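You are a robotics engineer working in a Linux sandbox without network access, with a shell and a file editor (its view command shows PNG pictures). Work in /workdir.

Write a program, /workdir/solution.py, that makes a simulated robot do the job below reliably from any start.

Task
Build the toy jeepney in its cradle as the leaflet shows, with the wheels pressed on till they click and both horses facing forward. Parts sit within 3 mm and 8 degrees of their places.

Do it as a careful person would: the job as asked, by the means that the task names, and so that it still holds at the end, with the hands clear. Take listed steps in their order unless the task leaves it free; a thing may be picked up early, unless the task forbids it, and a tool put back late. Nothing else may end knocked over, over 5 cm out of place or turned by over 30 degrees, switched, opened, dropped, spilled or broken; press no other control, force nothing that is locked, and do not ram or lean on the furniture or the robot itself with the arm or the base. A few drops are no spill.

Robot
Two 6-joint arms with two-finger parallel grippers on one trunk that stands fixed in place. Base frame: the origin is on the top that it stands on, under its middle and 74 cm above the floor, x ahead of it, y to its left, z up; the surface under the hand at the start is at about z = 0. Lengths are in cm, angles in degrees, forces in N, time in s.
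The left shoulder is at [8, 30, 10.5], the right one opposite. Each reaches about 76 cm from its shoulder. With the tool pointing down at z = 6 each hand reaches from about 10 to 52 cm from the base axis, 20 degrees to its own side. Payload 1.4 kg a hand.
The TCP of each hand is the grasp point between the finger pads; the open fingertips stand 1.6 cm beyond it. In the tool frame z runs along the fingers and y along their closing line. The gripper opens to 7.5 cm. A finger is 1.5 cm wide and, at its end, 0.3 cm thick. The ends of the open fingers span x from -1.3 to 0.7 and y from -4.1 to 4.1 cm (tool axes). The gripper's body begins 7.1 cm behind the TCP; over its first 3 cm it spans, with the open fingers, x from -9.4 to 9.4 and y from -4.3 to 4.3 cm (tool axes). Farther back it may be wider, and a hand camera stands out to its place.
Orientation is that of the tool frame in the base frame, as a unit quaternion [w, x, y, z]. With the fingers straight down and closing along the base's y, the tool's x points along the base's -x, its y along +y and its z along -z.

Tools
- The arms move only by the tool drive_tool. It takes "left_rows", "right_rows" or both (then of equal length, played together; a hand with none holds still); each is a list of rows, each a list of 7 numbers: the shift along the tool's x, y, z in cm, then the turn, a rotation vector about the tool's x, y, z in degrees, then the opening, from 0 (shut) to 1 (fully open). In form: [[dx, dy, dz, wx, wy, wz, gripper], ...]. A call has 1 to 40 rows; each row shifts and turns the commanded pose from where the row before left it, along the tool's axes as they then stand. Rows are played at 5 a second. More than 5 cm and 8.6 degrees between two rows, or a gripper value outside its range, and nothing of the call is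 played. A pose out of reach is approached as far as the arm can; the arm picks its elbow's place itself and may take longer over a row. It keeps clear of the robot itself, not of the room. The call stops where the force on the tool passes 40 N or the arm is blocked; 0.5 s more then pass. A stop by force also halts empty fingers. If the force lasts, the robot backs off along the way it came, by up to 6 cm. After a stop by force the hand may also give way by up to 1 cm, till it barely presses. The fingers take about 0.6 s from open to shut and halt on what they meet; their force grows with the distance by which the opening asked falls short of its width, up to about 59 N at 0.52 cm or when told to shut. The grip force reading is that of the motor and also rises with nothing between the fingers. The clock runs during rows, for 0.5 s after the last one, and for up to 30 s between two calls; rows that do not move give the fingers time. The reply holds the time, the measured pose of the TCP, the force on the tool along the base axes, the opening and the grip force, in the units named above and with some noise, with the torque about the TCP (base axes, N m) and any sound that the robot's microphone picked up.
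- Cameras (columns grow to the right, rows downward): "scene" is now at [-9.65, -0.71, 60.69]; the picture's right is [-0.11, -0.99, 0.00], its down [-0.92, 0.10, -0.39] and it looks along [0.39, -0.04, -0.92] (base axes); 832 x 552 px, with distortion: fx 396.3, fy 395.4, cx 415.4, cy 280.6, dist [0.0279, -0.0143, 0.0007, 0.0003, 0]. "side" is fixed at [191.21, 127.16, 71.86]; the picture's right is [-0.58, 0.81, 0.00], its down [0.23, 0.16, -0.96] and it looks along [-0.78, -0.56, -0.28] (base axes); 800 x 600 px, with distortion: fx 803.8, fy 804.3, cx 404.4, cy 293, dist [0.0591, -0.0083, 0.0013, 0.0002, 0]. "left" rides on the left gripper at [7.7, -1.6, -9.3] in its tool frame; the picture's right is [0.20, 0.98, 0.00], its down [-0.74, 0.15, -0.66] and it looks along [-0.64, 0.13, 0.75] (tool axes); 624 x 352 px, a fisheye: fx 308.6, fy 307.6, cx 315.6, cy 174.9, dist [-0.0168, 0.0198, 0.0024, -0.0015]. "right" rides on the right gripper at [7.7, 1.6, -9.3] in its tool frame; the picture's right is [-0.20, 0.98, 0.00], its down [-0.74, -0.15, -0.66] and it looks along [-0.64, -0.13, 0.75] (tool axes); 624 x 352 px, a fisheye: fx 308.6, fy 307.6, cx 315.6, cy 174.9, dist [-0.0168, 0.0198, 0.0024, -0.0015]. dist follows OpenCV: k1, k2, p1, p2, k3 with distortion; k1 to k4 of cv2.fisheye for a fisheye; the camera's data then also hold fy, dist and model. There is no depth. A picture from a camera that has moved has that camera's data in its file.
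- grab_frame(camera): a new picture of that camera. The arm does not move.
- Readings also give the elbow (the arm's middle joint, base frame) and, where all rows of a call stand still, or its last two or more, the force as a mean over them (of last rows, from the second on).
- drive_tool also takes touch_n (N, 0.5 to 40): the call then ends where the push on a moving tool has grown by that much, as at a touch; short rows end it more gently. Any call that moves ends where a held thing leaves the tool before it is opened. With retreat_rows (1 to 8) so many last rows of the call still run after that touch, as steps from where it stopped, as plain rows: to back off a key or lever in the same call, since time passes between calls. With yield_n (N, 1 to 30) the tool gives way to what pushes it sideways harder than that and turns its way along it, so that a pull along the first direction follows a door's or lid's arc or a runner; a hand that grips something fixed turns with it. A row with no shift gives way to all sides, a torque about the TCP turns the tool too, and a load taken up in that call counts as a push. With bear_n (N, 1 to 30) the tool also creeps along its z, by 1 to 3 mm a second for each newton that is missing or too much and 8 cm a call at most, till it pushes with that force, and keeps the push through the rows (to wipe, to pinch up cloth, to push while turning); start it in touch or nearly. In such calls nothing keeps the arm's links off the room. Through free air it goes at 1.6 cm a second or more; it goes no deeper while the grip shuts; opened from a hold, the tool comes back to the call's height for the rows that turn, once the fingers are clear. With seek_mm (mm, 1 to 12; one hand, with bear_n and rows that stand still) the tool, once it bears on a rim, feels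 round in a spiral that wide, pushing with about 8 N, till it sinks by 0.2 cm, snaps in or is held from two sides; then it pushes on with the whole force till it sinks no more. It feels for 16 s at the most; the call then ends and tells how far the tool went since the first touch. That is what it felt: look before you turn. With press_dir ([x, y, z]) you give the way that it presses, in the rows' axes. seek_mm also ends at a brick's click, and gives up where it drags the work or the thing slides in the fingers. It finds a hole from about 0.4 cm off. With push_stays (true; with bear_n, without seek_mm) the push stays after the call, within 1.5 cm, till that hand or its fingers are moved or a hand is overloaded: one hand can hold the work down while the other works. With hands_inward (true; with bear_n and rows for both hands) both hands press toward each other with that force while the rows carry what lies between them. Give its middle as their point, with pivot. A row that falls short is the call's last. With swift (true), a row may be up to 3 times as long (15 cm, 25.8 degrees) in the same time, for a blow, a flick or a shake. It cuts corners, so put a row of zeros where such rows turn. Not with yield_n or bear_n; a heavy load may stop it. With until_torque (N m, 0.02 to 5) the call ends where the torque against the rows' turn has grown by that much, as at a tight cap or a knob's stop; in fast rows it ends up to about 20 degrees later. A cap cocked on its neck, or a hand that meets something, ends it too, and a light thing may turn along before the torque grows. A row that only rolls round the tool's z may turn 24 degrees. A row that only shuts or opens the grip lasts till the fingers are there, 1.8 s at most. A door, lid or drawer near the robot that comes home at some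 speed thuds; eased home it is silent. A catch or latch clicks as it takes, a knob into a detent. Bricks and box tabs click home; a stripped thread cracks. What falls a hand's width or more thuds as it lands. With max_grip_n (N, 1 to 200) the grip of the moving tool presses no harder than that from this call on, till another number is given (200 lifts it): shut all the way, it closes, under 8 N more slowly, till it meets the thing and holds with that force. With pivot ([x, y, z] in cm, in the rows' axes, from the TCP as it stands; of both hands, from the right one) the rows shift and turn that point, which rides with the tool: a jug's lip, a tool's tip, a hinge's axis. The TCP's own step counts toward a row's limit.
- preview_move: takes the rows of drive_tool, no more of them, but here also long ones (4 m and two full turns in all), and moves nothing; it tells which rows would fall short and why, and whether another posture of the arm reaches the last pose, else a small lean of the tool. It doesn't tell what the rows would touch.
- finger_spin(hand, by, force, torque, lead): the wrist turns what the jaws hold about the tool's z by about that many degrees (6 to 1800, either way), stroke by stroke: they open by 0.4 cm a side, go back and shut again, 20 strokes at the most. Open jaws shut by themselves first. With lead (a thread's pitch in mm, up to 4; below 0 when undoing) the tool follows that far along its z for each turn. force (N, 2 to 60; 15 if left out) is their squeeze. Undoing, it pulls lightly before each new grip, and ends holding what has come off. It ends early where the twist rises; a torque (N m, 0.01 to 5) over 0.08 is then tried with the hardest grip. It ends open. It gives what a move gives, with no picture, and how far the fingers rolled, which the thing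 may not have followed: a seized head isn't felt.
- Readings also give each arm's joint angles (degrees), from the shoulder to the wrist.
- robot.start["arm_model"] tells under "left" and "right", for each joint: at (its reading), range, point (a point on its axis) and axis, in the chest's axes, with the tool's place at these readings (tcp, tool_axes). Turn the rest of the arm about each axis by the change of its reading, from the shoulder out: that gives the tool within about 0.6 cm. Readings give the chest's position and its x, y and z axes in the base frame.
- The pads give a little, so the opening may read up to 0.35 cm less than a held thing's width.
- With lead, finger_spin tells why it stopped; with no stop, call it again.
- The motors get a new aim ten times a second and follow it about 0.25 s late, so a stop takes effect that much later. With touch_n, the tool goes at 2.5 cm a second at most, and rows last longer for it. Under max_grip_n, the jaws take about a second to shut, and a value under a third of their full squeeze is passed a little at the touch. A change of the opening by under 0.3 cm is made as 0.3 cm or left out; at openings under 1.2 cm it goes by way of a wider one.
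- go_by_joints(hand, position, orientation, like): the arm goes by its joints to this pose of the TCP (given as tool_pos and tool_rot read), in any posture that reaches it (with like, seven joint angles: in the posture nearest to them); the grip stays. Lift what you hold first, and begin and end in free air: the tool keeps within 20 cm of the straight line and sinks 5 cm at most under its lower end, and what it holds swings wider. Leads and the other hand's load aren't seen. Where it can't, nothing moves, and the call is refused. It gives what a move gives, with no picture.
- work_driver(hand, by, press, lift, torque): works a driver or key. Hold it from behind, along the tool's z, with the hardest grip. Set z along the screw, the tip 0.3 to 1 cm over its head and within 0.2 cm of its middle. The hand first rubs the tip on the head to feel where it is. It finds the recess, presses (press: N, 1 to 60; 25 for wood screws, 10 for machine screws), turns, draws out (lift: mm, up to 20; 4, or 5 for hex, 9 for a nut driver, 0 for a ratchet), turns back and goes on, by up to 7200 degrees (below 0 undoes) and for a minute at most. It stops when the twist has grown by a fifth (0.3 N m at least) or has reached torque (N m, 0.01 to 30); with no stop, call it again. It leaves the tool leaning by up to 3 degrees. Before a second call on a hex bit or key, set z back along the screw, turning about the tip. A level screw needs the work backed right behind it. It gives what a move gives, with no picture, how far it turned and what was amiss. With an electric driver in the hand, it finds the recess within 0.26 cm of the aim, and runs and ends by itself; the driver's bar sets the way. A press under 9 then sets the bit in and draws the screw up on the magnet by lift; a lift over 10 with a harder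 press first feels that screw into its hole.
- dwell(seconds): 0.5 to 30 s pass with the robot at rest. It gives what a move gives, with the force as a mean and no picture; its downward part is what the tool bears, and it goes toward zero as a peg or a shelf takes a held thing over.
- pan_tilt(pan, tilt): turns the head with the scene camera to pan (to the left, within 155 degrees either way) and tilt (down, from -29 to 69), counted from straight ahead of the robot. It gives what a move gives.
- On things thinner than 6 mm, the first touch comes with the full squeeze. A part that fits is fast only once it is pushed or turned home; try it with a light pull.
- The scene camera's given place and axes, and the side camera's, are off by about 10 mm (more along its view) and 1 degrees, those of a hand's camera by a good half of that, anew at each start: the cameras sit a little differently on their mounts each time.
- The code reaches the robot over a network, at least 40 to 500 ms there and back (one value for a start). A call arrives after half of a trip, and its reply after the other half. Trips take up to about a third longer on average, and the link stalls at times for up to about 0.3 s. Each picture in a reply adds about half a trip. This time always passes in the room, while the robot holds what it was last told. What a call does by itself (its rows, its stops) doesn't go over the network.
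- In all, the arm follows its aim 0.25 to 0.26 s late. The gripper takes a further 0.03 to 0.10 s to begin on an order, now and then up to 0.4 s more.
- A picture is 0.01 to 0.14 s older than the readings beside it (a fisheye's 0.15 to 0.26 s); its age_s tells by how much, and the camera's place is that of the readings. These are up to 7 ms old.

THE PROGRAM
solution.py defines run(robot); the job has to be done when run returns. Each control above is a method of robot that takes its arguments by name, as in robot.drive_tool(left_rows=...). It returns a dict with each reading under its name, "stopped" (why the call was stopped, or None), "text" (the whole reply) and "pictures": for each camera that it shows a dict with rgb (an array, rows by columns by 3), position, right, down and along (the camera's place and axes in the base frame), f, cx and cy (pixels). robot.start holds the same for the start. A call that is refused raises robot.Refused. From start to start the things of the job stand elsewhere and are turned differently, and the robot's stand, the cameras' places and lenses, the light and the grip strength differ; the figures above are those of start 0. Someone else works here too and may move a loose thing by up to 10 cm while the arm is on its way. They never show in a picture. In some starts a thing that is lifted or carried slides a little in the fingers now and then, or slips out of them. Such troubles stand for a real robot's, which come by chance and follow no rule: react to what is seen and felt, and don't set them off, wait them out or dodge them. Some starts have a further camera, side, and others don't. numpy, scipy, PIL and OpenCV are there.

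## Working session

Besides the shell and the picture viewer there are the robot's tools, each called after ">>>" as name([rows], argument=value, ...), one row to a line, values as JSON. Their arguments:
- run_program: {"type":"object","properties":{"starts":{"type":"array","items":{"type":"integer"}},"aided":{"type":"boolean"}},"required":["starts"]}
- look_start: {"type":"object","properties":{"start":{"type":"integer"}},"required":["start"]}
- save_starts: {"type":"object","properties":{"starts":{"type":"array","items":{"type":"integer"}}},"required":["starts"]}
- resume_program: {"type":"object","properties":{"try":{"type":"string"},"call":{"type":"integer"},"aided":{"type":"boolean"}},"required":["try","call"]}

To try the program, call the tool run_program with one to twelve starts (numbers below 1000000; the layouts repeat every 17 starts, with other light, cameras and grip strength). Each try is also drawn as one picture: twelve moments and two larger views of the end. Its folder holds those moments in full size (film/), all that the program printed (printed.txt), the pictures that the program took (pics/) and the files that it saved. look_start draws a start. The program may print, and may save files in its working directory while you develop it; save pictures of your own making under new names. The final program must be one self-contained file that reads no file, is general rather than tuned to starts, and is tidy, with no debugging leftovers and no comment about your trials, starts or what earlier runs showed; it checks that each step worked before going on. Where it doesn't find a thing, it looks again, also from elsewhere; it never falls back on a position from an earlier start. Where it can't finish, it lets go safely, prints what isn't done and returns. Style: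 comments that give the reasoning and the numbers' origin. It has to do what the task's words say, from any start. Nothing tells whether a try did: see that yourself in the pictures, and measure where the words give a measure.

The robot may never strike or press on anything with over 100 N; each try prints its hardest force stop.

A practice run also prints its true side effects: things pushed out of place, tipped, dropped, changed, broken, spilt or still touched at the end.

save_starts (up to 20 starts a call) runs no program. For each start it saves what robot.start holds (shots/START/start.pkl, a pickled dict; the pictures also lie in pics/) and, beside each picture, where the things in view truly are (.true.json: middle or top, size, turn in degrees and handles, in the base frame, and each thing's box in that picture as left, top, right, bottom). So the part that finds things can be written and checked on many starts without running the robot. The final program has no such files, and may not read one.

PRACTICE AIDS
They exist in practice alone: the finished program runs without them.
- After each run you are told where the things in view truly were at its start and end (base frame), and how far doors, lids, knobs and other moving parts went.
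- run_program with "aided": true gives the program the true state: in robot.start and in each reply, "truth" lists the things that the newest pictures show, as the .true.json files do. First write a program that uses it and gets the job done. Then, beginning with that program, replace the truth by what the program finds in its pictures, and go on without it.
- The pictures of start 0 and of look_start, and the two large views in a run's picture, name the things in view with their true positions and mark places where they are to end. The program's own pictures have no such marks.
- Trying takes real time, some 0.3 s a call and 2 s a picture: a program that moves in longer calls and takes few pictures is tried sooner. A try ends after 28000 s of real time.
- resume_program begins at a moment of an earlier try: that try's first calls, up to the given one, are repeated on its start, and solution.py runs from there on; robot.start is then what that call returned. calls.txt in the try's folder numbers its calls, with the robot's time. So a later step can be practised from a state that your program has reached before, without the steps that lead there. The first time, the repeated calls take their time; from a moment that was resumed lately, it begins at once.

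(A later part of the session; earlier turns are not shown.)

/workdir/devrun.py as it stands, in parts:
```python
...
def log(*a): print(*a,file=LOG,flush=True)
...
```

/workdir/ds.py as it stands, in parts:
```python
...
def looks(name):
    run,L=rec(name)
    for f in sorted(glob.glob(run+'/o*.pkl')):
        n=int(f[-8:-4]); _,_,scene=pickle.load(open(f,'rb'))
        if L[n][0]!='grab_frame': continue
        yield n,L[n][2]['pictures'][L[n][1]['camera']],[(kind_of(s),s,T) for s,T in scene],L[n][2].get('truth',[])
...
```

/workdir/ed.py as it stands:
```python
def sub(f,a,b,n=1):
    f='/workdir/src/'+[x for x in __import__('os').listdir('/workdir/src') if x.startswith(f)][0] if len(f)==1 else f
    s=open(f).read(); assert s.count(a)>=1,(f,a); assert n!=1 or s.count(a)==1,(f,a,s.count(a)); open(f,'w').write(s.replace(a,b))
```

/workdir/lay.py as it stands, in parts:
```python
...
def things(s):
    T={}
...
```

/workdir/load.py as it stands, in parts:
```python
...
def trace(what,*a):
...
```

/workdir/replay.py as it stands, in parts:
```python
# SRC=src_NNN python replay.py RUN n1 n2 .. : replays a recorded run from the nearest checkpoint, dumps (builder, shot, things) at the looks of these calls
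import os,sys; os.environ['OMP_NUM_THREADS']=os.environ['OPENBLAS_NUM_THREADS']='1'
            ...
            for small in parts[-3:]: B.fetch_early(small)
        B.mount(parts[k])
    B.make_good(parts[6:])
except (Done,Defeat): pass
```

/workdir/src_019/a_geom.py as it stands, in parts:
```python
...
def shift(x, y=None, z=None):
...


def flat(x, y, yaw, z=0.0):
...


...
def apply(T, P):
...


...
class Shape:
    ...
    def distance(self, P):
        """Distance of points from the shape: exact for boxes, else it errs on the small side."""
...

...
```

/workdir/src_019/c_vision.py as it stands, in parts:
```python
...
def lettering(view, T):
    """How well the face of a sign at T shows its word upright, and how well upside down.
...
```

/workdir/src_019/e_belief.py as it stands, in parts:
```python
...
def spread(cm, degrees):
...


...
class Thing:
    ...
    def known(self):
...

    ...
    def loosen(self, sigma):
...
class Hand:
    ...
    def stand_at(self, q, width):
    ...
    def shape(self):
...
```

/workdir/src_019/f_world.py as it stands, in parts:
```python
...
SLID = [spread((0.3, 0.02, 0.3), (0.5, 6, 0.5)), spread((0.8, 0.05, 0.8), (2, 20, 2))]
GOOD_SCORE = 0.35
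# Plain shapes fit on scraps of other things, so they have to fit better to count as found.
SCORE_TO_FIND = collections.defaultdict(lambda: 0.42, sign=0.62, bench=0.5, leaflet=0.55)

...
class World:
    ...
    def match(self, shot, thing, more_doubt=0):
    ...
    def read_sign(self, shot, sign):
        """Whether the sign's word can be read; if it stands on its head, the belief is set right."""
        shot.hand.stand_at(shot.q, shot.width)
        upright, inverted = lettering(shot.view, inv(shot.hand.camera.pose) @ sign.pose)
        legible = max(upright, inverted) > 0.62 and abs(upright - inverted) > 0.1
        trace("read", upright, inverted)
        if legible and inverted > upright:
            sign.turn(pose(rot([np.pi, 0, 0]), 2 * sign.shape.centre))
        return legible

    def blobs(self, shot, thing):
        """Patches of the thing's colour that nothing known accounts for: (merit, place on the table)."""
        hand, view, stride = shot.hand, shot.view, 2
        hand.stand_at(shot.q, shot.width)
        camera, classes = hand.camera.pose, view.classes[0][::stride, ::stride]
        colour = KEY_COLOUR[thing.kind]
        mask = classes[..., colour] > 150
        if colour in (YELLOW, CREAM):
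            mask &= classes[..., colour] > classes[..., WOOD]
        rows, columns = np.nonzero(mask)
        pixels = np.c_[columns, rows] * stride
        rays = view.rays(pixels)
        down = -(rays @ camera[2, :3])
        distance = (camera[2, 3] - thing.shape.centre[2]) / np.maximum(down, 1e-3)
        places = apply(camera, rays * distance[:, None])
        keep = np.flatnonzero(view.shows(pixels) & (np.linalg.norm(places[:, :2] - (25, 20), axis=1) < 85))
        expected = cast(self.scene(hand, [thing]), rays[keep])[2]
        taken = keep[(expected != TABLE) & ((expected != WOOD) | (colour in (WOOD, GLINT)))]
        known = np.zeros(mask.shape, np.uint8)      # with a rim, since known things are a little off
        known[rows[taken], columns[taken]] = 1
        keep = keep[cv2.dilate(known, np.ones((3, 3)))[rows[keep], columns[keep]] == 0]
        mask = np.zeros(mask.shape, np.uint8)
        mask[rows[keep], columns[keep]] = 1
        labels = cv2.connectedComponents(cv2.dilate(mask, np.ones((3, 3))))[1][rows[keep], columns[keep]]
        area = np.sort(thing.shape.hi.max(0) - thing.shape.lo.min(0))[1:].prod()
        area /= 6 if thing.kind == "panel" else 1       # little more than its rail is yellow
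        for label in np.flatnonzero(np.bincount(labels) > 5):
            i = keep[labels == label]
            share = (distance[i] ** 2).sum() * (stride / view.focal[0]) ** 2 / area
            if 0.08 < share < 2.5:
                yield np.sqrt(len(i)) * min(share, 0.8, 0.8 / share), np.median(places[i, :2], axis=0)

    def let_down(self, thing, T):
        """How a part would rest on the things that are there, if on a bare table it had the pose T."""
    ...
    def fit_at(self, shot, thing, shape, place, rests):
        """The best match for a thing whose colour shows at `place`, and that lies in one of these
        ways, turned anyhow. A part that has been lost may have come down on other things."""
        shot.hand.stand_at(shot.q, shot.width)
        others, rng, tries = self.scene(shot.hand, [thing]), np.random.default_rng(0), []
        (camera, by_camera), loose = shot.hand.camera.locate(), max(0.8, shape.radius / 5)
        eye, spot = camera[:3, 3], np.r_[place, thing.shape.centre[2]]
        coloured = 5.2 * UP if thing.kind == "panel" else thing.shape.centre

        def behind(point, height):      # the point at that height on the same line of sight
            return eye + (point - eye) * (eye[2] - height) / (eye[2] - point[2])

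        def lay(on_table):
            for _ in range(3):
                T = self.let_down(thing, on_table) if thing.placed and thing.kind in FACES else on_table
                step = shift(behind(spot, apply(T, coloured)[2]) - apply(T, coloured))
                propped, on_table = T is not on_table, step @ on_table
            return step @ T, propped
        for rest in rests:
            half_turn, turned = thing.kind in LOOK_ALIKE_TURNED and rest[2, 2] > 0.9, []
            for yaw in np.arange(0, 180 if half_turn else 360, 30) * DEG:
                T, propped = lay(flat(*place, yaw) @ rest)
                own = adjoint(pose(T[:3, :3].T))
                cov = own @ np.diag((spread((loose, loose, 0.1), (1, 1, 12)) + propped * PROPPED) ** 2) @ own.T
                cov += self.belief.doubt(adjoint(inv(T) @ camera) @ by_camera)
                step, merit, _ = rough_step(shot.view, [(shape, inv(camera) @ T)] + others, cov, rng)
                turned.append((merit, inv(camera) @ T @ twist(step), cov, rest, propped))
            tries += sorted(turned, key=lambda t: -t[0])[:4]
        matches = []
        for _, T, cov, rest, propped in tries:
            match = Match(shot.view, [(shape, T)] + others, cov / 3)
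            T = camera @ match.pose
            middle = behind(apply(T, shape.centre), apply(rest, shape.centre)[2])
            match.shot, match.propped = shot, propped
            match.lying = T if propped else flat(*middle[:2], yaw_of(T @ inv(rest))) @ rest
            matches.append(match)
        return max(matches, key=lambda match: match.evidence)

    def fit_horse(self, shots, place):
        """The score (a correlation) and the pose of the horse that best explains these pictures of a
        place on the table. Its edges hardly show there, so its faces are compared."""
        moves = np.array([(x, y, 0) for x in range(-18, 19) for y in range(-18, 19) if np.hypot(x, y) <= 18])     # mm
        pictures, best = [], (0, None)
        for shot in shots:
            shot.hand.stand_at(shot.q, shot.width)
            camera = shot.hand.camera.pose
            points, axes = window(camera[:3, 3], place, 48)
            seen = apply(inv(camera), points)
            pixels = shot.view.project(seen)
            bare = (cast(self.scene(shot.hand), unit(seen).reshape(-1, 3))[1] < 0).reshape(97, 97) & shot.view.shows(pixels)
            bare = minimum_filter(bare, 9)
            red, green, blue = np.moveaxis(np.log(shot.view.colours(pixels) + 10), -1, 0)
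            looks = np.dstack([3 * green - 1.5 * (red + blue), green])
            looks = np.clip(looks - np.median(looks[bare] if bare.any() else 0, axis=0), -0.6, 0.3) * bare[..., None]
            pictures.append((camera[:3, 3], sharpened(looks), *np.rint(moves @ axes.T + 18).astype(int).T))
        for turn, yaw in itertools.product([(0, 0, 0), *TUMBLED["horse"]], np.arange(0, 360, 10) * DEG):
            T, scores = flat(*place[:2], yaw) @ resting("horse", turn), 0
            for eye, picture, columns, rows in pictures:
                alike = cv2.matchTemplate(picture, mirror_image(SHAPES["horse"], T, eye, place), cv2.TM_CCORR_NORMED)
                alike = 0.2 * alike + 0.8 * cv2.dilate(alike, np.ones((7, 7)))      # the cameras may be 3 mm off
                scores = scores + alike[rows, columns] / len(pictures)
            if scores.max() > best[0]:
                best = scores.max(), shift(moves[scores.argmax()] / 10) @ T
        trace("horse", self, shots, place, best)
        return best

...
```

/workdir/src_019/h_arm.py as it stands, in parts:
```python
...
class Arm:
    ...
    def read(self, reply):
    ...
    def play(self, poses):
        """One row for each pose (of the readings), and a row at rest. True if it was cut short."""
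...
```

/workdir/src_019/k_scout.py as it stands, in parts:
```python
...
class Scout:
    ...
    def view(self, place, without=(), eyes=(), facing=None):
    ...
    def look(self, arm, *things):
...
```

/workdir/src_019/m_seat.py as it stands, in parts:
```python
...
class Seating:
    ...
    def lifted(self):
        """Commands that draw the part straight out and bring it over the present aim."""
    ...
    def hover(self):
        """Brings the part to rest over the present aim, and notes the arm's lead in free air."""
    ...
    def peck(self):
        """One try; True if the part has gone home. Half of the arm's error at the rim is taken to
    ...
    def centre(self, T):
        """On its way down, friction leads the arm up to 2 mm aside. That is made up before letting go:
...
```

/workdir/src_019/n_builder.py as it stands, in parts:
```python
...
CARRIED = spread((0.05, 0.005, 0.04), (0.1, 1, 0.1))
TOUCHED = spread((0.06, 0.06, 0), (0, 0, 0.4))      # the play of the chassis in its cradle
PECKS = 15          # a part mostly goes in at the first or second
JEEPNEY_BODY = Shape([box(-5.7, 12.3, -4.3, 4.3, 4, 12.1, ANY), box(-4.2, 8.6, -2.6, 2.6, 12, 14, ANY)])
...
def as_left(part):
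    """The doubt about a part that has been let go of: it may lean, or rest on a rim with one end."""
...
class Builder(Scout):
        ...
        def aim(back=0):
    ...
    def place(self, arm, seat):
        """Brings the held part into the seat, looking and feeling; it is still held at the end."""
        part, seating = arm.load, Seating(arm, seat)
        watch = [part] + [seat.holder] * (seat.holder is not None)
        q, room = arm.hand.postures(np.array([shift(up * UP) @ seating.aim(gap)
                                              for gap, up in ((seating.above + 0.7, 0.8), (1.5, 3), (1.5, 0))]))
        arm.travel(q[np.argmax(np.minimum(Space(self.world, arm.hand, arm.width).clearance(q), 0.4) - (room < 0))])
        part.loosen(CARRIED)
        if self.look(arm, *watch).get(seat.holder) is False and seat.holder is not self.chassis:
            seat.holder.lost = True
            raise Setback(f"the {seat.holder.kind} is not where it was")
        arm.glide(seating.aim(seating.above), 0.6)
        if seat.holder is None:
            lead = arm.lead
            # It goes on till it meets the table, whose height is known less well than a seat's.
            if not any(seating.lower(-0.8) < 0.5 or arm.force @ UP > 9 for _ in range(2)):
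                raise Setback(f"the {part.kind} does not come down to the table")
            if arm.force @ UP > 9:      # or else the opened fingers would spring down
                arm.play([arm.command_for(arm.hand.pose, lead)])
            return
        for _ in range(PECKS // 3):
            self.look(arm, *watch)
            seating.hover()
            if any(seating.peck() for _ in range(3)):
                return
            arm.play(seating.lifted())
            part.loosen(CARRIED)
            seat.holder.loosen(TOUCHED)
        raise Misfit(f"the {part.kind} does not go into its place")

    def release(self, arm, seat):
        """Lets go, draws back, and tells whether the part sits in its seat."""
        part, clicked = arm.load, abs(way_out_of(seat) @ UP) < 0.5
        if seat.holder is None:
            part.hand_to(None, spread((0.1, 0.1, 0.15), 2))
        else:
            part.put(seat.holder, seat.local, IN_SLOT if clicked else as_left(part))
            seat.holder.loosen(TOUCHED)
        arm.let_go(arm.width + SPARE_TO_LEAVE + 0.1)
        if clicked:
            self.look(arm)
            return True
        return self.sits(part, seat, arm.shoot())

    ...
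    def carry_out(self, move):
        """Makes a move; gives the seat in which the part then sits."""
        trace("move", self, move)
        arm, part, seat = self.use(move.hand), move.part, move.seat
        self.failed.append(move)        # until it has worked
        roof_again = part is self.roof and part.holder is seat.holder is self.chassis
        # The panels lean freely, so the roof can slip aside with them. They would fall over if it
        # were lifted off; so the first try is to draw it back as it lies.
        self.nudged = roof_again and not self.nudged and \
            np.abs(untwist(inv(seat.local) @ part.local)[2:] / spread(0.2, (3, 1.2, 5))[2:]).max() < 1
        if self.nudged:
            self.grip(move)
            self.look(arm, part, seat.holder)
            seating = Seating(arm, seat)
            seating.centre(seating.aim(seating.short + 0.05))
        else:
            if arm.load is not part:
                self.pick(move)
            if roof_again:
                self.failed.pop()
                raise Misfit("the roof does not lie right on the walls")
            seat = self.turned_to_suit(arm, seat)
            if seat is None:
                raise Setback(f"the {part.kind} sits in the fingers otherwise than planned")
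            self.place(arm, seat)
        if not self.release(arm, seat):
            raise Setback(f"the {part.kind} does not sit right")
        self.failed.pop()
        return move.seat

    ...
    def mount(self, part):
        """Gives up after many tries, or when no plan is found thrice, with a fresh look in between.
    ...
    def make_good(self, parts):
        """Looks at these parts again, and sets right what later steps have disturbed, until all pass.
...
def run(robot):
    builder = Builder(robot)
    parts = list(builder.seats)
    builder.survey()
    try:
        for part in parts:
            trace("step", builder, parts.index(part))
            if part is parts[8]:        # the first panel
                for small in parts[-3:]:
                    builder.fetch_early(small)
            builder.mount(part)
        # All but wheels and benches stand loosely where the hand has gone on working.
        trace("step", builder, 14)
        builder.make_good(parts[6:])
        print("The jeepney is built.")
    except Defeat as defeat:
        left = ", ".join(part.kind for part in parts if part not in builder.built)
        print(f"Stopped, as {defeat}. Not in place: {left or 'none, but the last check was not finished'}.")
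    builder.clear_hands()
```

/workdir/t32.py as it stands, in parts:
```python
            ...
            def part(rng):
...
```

View /workdir/v/m.jpg

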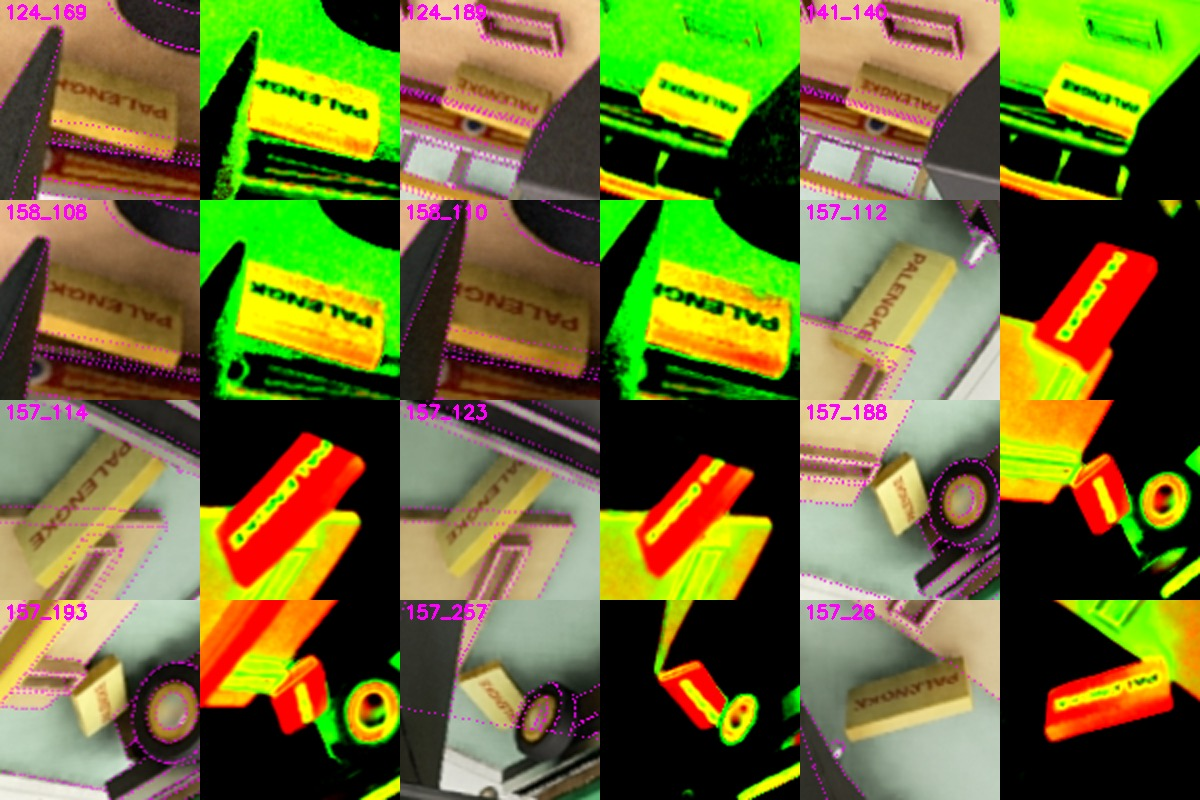

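```bash
cd /workdir && export OMP_NUM_THREADS=1 OPENBLAS_NUM_THREADS=1 && python - <<'EOF'
from ed import sub
sub('f','''        hand, view, stride = shot.hand, shot.view, 2
        hand.stand_at(shot.q, shot.width)
        camera, classes = hand.camera.pose, view.classes[0][::stride, ::stride]
        colour = KEY_COLOUR[thing.kind]
        mask = classes[..., colour] > 150
        if colour in (YELLOW, CREAM):
            mask &= classes[..., colour] > classes[..., WOOD]
        rows, columns = np.nonzero(mask)
''','''        hand, view, stride = shot.hand, shot.view, 2
        hand.stand_at(shot.q, shot.width)
        camera, classes = hand.camera.pose, view.classes[0][::stride, ::stride].astype(int)
        colour = KEY_COLOUR[thing.kind]
        rows, columns = np.nonzero(classes[..., colour] > 150)
''')
sub('f','''        known = np.zeros(mask.shape, np.uint8)      # with a rim, since known things are a little off
        known[rows[taken], columns[taken]] = 1
        keep = keep[cv2.dilate(known, np.ones((3, 3)))[rows[keep], columns[keep]] == 0]
        mask = np.zeros(mask.shape, np.uint8)
        mask[rows[keep], columns[keep]] = 1
        labels = cv2.connectedComponents(cv2.dilate(mask, np.ones((3, 3))))[1][rows[keep], columns[keep]]
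        area = np.sort(thing.shape.hi.max(0) - thing.shape.lo.min(0))[1:].prod()
        area /= 6 if thing.kind == "panel" else 1       # little more than its rail is yellow
        for label in np.flatnonzero(np.bincount(labels) > 5):
            i = keep[labels == label]
            share = (distance[i] ** 2).sum() * (stride / view.focal[0]) ** 2 / area
            if 0.08 < share < 2.5:
                yield np.sqrt(len(i)) * min(share, 0.8, 0.8 / share), np.median(places[i, :2], axis=0)
''','''
        def with_rim(i):
            mask = np.zeros(classes.shape[:2], np.uint8)
            mask[rows[i], columns[i]] = 1
            return cv2.dilate(mask, np.ones((3, 3)))
        keep = keep[with_rim(taken)[rows[keep], columns[keep]] == 0]        # known things are a little off
        area = np.sort(thing.shape.hi.max(0) - thing.shape.lo.min(0))[1:].prod()
        area /= 6 if thing.kind == "panel" else 1       # little more than its rail is yellow
        # In cold light the boards look yellow, and in warm light yellow looks like wood.
        for by in (-100, 0, 180) if colour in (YELLOW, CREAM) else (-255,):
            keep = keep[(classes[..., colour] - classes[..., WOOD])[rows[keep], columns[keep]] > by]
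            labels = cv2.connectedComponents(with_rim(keep))[1][rows[keep], columns[keep]]
            for label in np.flatnonzero(np.bincount(labels) > 5):
                i = keep[labels == label]
                share = (distance[i] ** 2).sum() * (stride / view.focal[0]) ** 2 / area
                if 0.08 < share < 2.5:
                    yield np.sqrt(len(i)) * min(share, 0.8, 0.8 / share), np.median(places[i, :2], axis=0)
''')
sub('f','''        ways, turned anyhow. A part that has been lost may have come down on other things."""''','''        ways, turned anyhow. The sign, or a part that has fallen, may lie on other things."""''')
sub('f','''        def lay(on_table):
            for _ in range(3):
                T = self.let_down(thing, on_table) if thing.placed and thing.kind in FACES else on_table
                step = shift(behind(spot, apply(T, coloured)[2]) - apply(T, coloured))
                propped, on_table = T is not on_table, step @ on_table
            return step @ T, propped
        for rest in rests:
            half_turn, turned = thing.kind in LOOK_ALIKE_TURNED and rest[2, 2] > 0.9, []
            for yaw in np.arange(0, 180 if half_turn else 360, 30) * DEG:
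                T, propped = lay(flat(*place, yaw) @ rest)
                own''','''        def to_sight(T):
            return shift(behind(spot, apply(T, coloured)[2]) - apply(T, coloured))

        def ways_to_lie(on_table):
            on_table = T = plain = to_sight(on_table) @ on_table
            for _ in range(3 if thing.kind == "sign" or thing.handled else 0):
                T = self.let_down(thing, on_table)
                on_table = to_sight(T) @ on_table
            return [(plain, False)] if np.allclose(T, plain) else [(plain, True), (to_sight(T) @ T, True)]
        for rest in rests:
            half_turn, turned = thing.kind in LOOK_ALIKE_TURNED and rest[2, 2] > 0.9, []
            for T, propped in (way for yaw in np.arange(0, 180 if half_turn else 360, 30) * DEG
                               for way in ways_to_lie(flat(*place, yaw) @ rest)):
                own''')
sub('f','''            match.shot, match.propped = shot, propped
''','''            match.shot, match.propped = shot, propped
            match.legible = thing.kind == "sign" and match.score > GOOD_SCORE and max(lettering(shot.view, match.pose)) > LEGIBLE
''')
sub('f','''        return max(matches, key=lambda match: match.evidence)

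    def fit_horse''','''        return max(matches, key=lambda match: (match.legible, match.evidence))

    def fit_horse''')
sub('f','''        matches = []
        for _, k, place in sorted(blobs, key=lambda blob: -blob[0])[:8]:
            matches.append(self.fit_at(shots[k], thing, shape or thing.shape, place, rests))
            trace("fit", self, shots[k], thing, matches[-1], place)
            if sum(match.score > 0.5 for match in matches) > 1:
                break
        matches = [match for match in matches if match.score > SCORE_TO_FIND[thing.kind] and match.evidence > 1]
        best = max(matches, key=lambda match: match.evidence, default=None)
''','''        matches, tried = [], []
        for _, k, place in sorted(blobs, key=lambda blob: -blob[0]):
            if not any(j == k and np.linalg.norm(place - other) < 1 for j, other in tried):
                tried.append((k, place))
                matches.append(self.fit_at(shots[k], thing, shape or thing.shape, place, rests))
                trace("fit", self, shots[k], thing, matches[-1], place)
            good = [match.legible if thing.kind == "sign" else match.score > 0.5 for match in matches]
            if sum(good) > 1 or len(tried) == (14 if thing.kind == "sign" else 8):
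                break
        matches = [match for match in matches if match.legible or (match.score > SCORE_TO_FIND[thing.kind] and match.evidence > 1)]
        best = max(matches, key=lambda match: (match.legible, match.evidence), default=None)
''')
sub('f','legible = max(upright, inverted) > 0.62 and','legible = max(upright, inverted) > LEGIBLE and')
sub('f','GOOD_SCORE = 0.35\n','GOOD_SCORE = 0.35\nLEGIBLE = 0.62      # the correlation with the sign\'s word; stripes and edges stay below it\n')
sub('f','''            looks = np.clip(looks - np.median(looks[bare] if bare.any() else 0, axis=0), -0.6, 0.3) * bare[..., None]
''','''            looks = np.clip(looks - (np.median(looks[bare], axis=0) if bare.any() else 0), -0.6, 0.3) * bare[..., None]
''')
EOF
grep -n "handled" src/*.py | cut -c1-170
(timeout 550 python t121.py 0 > /tmp/a0.txt & timeout 550 python t121.py 1 > /tmp/a1.txt; wait); sort /tmp/a0.txt /tmp/a1.txt > /tmp/sg_new.txt; cat /tmp/sg_new.txt | tr '\n' ';'
```

```text
src/e_belief.py:54:        self.lost = self.handled = self.found_loose = False
src/e_belief.py:109:        self.holder, self.local, self.handled = hand, shift(PAD) @ twist(kept * off) @ shift(-PAD) @ inv(grip), True
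src/f_world.py:196:            for _ in range(3 if thing.kind == "sign" or thing.handled else 0):
src/k_scout.py:98:        turns = TUMBLED.get(thing.kind, ()) if thing.handled or thing is not self.bonnet else ()
124_169 WRONG 0.65 e2.5 unread 1s;124_189 NONE 2s;124_21 WRONG 0.80 e1.7 unread 1s;124_26 ok 0.90 e0.8 unread 2s;124_48 ok 0.85 e0.6 unread 1s;127_258 ok 0.94 e0.5 read 2s;127_264 ok 0.91 e0.5 read 3s;128_26 ok 0.89 e0.7 unread 3s;128_28 ok 0.85 e0.8 read 7s;134_138 ok 0.86 e0.2 read 1s;134_147 ok 0.90 e0.2 read 1s;135_142 ok 0.82 e1.1 read 1s;135_91 ok 0.95 e1.0 read 3s;136_31 ok 0.90 e0.7 read 5s;136_33 ok 0.76 e0.8 read 2s;137_84 WRONG 0.99 e1.7 unread 1s;137_92 WRONG 0.93 e1.7 read 3s;141_140 NONE 0s;141_317 ok 0.92 e0.7 unread 3s;141_33 ok 0.95 e0.7 unread 4s;141_41 WRONG 0.92 e2.2 unread 1s;141_58 ok 1.05 e0.7 unread 0s;144_252 ok 0.96 e0.1 read 3s;144_258 ok 0.95 e0.1 read 3s;146_27 ok 0.88 e0.2 read 3s;146_78 ok 0.92 e0.2 read 2s;152_188 ok 0.93 e1.0 read 1s;152_21 ok 0.93 e1.0 read 2s;153_180 ok 0.96 e0.9 read 2s;153_189 ok 0.96 e1.0 read 2s;155_172 ok 0.91 e0.3 unread 1s;155_308 ok 0.96 e0.7 read 1s;156_323 ok 0.91 e0.9 read 1s;156_37 ok 0.93 e1.0 unread 2s;157_112 ok 0.91 e0.3 read 3s;157_114 ok 0.87 e0.5 read 3s;157_116 ok 0.79 e0.5 read 3s;157_123 ok 0.75 e0.3 unread 1s;157_127 ok 0.94 e0.9 read 2s;157_131 ok 1.00 e0.4 read 2s;157_188 WRONG 0.83 e11.6 unread 3s;157_193 WRONG 0.71 e33.2 unread 6s;157_257 ok 0.82 e0.1 unread 2s;157_26 ok 0.84 e0.3 read 3s;158_108 WRONG 0.73 e1.8 unread 1s;158_110 NONE 1s;158_294 ok 0.90 e0.6 unread 2s;158_296 WRONG 0.92 e7.2 unread 2s;158_300 ok 0.86 e0.5 unread 1s;161_107 ok 0.95 e0.4 read 1s;161_261 ok 0.93 e0.3 read 2s;162_26 ok 0.90 e0.6 read 4s;162_280 WRONG 0.80 e1.5 unread 1s;165_312 ok 0.90 e0.4 read 1s;165_318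 ok 0.92 e0.4 read 1s;166_277 ok 0.92 e0.6 read 1s;166_316 ok 0.89 e0.7 read 2s;166_322 ok 0.71 e1.1 read 1s;166_80 ok 0.93 e0.8 read 2s;166_88 ok 0.90 e0.5 read 2s;167_101 ok 0.92 e0.7 read 0s;167_25 ok 0.84 e0.8 unread 5s;168_214 ok 1.01 e0.1 read 1s;168_34 ok 0.73 e0.5 read 2s;169_153 ok 0.89 e0.6 unread 1s;169_219 ok 0.74 e0.7 unread 1s;
```

```bash
cd /workdir && ls runs/019_start165 | grep -v "^o0\|^h0\|^ck_" ; head -c 900 runs/019_start165/calls.txt; echo; sed -n 30,33p runs/019_start165/calls.txt | cut -c1-300; ls runs/019_start165/pics | head -5; ls runs/019_start165/pics | wc -l; cat runs/019_start165/pics/$(ls runs/019_start165/pics | grep json | sed -n 8p) | head -c 700
```

```text
calls.txt
film
film.png
log.txt
pics
printed.txt
rec.pkl
solution.py
1 1.7 s drive_tool
2 3.7 s drive_tool
3 5.1 s drive_tool
4 7.3 s drive_tool
5 10.5 s drive_tool
6 10.6 s grab_frame
7 12.4 s drive_tool
8 12.5 s grab_frame
9 14.2 s drive_tool
10 14.3 s grab_frame
11 16.1 s drive_tool
12 16.2 s grab_frame
13 17.9 s drive_tool
14 18.0 s grab_frame
15 19.8 s drive_tool
16 19.9 s grab_frame
17 21.6 s drive_tool
18 21.7 s grab_frame
19 23.5 s drive_tool
20 23.6 s grab_frame
21 39.7 s drive_tool
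22 41.9 s drive_tool
23 42.0 s grab_frame
24 46.1 s drive_tool
25 46.2 s grab_frame
26 53.2 s drive_tool
27 53.3 s grab_frame
28 54.8 s drive_tool
29 56.1 s drive_tool
30 56.2 s grab_frame
31 58.2 s drive_tool
32 59.9 s drive_tool
33 61.3 s drive_tool
34 61.4 s grab_frame
35 63.7 s drive_tool
36 63.8 s grab_frame
37 65.4 s drive_tool
38 65.5 s grab_frame
39 68.1 s drive_tool
40 69.5 s drive_tool
41 71.5 s drive_tool
42 73.1 s drive_tool
43 75.3 s drive_tool
44 75.4 s 
30 56.2 s grab_frame
31 58.2 s drive_tool
32 59.9 s drive_tool
33 61.3 s drive_tool
000_left.json
000_left.png
000_right.json
000_right.png
000_scene.json
292
{"position": [23.1, 47.25, 40.41], "right": [0.7659, 0.2811, 0.5783], "down": [-0.0396, -0.877, 0.4788], "along": [0.6417, -0.3897, -0.6606], "f": 308.6, "cx": 315.6, "cy": 174.9, "fy": 307.6, "dist": [-0.0168, 0.0198, 0.0024, -0.0015], "model": "fisheye", "age_s": 0.16}
```

```bash
cd /workdir && export OMP_NUM_THREADS=1 OPENBLAS_NUM_THREADS=1 && python - <<'EOF'
from ed import sub
sub('f','for _ in range(3 if thing.kind == "sign" or thing.handled else 0):','for _ in range(3 if thing.kind == "sign" or (thing.placed and thing.kind in FACES) else 0):')
sub('n','''PECKS = 15 ''','''ROOF_SLIDES = spread((0.25, 0.08, 0), (0, 0, 0.5))      # it has no stop lengthwise, and a peck drags it along
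PECKS = 15 ''')
sub('n','''        for _ in range(PECKS // 3):
            self.look(arm, *watch)
            seating.hover()
            if any(seating.peck() for _ in range(3)):
                return
            arm.play(seating.lifted())
            part.loosen(CARRIED)
            seat.holder.loosen(TOUCHED)
''','''        in_a_row = 1 if seat.holder is self.roof else 3
        for _ in range(PECKS // in_a_row):
            self.look(arm, *watch)
            seating.hover()
            gone_home = any(seating.peck() for _ in range(in_a_row))
            seat.holder.loosen(ROOF_SLIDES if seat.holder is self.roof else TOUCHED)
            if gone_home:
                return
            arm.play(seating.lifted())
            part.loosen(CARRIED)
''')
sub('n','''            part.put(seat.holder, seat.local, IN_SLOT if clicked else as_left(part))
            seat.holder.loosen(TOUCHED)
''','''            part.put(seat.holder, seat.local, IN_SLOT if clicked else as_left(part))
''')
sub('n','''            seating.centre(seating.aim(seating.short + 0.05))
''','''            seating.centre(seating.aim(seating.short + 0.05))
            seat.holder.loosen(TOUCHED)
''')
sub('n','''            builder.mount(part)
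        # All but''','''            if part is parts[-2]:       # the first horse; a jolt can throw it off, so the roof is set right before
                builder.make_good([builder.roof, builder.sign])
            builder.mount(part)
        # All but''')
sub('replay.py',"        B.mount(parts[k])\n","        if k==12 and 'jolt' in open('/workdir/'+os.environ.get('SRC','src')+'/n_builder.py').read(): B.make_good([B.roof,B.sign])\n        B.mount(parts[k])\n")
EOF
bash seg.sh 019_start156 62 74 170; bash seg.sh 019_start155 394 404 170; python - <<'EOF'
import re,glob
# pecks per insertion by kind, run 019
import collections
c=collections.defaultdict(list)
for d in glob.glob('runs/01[89]*'):
    k=None
    for l in open(d+'/log.txt'):
        if l.startswith('END'): break
        if ' MOVE ' in l: k=l.split()[4]; c[k].append(0)
        if '   peck' in l: c[k][-1]+=1
for k,v in c.items(): print(k,sorted(collections.Counter(v).items()))
EOF
```

```text
 62 l rows 3 lag 0.16 0.04 0.31 | -0.1 -0.0 -0.4 F 1 0 6 
 62 seated 0.06 0.03 -0.02 | -0.1 0.0 -0.0 
 63 l rows 8 lag -0.00 0.01 -0.01 | -0.1 0.0 -0.3 F 0 1 -2 
 64 look true -31.7 7.2 3.1 yaw 45 err -0.11 -0.12 -0.08
 64 LEFT windscreen 0.07 0.06 -0.05 | 0.7 0.0 -0.3
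 64 MOVE wheel left cost 3.4 grip 0.00 0.05 0.90 | -127.3 127.3 0.0 skew 0 0 0 to chassis
 65 l rows 13 lag 0.06 0.08 0.11 | 0.1 0.4 0.2 F 2 -0 1 
 66 look true -3.9 10.5 3.0 yaw -20 err -0.08 -0.03 -0.01
 67 l rows 2 lag 0.83 0.40 -0.12 | -1.1 2.6 0.3 F -10 1 -2 
 68 look true -3.9 10.5 3.0 yaw -20 err -0.07 -0.04 -0.01
 69 l rows 2 lag 0.00 0.00 0.00 | 0.0 0.0 0.0 F -10 -0 -2 
 70 l rows 3 lag -0.20 0.07 -0.12 | -0.1 -0.5 -0.2 F 7 -0 0 
 70 SETBACK something is in the way
 70 MOVE wheel left cost 13.0 grip 0.00 -0.39 0.73 | -110.4 110.4 29.6 skew 0 0 0 to left board
 71 l rows 14 lag -0.76 -0.53 0.56 | 0.7 -2.6 -1.1 F 5 -1 1 
 72 look true -3.9 10.5 3.0 yaw -20 err -0.07 -0.03 -0.00
 73 l rows 3 lag 0.07 -0.02 -0.06 | -0.1 -0.1 -0.1 F 2 0 0 
 74 l rows 4 lag 0.07 -0.05 0.16 | -0.0 0.2 0.3 F -0 -0 2 
 394 l rows 3 lag 0.14 0.07 0.30 | -0.2 -0.1 0.1 F -3 0 1 
 394 seated 0.03 0.05 0.17 | 0.2 0.1 0.1 
 394 seated 0.03 0.05 0.17 | 0.2 0.1 0.1 
 395 l rows 8 lag 0.29 -0.05 0.08 | -0.2 -0.1 0.3 F -2 0 -2 
 396 look true -10.6 -1.5 10.0 yaw -1 err -0.05 -0.07 0.04
 396 LEFT horse 0.13 0.03 0.17 | 0.4 -1.4 -0.0
 397 l rows 14 lag -0.04 0.15 0.11 | 0.1 -0.4 -0.1 F 1 -1 2 
 398 look true -10.6 -1.5 10.0 yaw -1 err -0.02 -0.08 -0.01
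 398 LEFT horse 0.14 0.05 0.12 | 0.6 -1.2 0.1
 398 MOVE horse left cost 6.0 grip -1.44 0.00 3.33 | 0.0 150.0 0.0 skew 7 0 -4 to bonnet
 399 l rows 12 lag 0.18 0.43 0.22 | -0.5 -0.4 0.3 F -12 2 -3 
 400 look true 5.0 25.4 2.6 yaw 91 err -0.18 0.08 -0.01
 400 SETBACK the horse can't be taken as planned
 400 MOVE horse left cost 11.9 grip -0.05 0.00 2.70 | 0.0 130.0 0.0 skew 0 0 0 to bonnet
 401 l rows 7 lag -0.10 0.24 -0.01 | -0.3 -0.5 0.1 F 9 -3 0 
 402 look true 5.0 25.4 2.6 yaw 91 err -0.17 0.07 -0.01
 403 l rows 4 lag 0.31 0.17 0.27 | -0.0 0.1 0.3 F 0 -1 2 
 404 look true 5.0 25.4 2.6 yaw 91 err -0.18 0.06 -0.02
wheel [(0, 3), (1, 83), (2, 10), (3, 3), (6, 2), (8, 1), (10, 2), (12, 1)]
bench [(0, 28), (1, 43), (2, 3), (3, 2)]
windscreen [(0, 3), (1, 19), (2, 5), (3, 1)]
bonnet [(0, 15), (1, 13), (2, 4), (3, 3), (4, 2), (5, 1), (6, 1)]
panel [(1, 49), (2, 3), (4, 1)]
roof [(0, 22), (1, 24), (2, 1)]
sign [(0, 8), (1, 19), (2, 1), (3, 1), (5, 2)]
horse [(0, 14), (1, 37), (2, 9), (3, 2)]
```

```bash
cd /workdir && export OMP_NUM_THREADS=1 OPENBLAS_NUM_THREADS=1 && (timeout 560 python fake.py 8 > /tmp/f8.txt 2>&1 & timeout 560 python fake.py 5 > /tmp/f5.txt 2>&1; wait); tail -n 22 /tmp/f8.txt | cut -c1-200; tail -n 22 /tmp/f5.txt | cut -c1-200
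```

```text
The jeepney is built.
8 OK 150s robot 493s rss 343MB 
The jeepney is built.
5 OK 287s robot 1237s rss 354MB 299:HIT panel -0.2 | 397:HIT bonnet -0.3 | 414:HIT bonnet -1.5
```

```bash
cd /workdir && cat build.py sol_main.py && wc -l src/*.py
```

```text
"""src/*.py -> one self-contained file without the trace lines"""
import glob,re,sys,ast
text=''.join(open(f).read() for f in sorted(glob.glob('/workdir/src/*.py')))
text=re.sub(r'^ *trace\(.*\)\n','',text,flags=re.M); ast.parse(text); assert 'trace("' not in text
open(sys.argv[1] if len(sys.argv)>1 else '/workdir/solution.py','w').write(text); print(text.count('\n'),'lines; longest',max(map(len,text.split('\n'))))
import sys,os; sys.path.insert(0,'/workdir')
os.environ['OMP_NUM_THREADS']=os.environ['OPENBLAS_NUM_THREADS']='1'
import devrun,load
from devrun import *
cv2.setNumThreads(1)
def run(robot):
    devrun.STOP_IF_LOST=True; main(robot,None,115)
   179 src/a_geom.py
   141 src/b_kit.py
   327 src/c_vision.py
    75 src/d_arm.py
   185 src/e_belief.py
   275 src/f_world.py
   155 src/g_plan.py
   178 src/h_arm.py
   129 src/i_grips.py
   261 src/j_planner.py
   287 src/k_scout.py
   136 src/m_seat.py
   454 src/n_builder.py
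  2782 total
```

```bash
cd /workdir && rm -rf src_020 && cp -r src src_020 && cp sol_main.py solution.py && rm -f STOP && df -h /workdir | tail -1 && du -sh runs 2>/dev/null
```

```text
/dev/vda        252G   15G   67G  19% /
12G	runs
```

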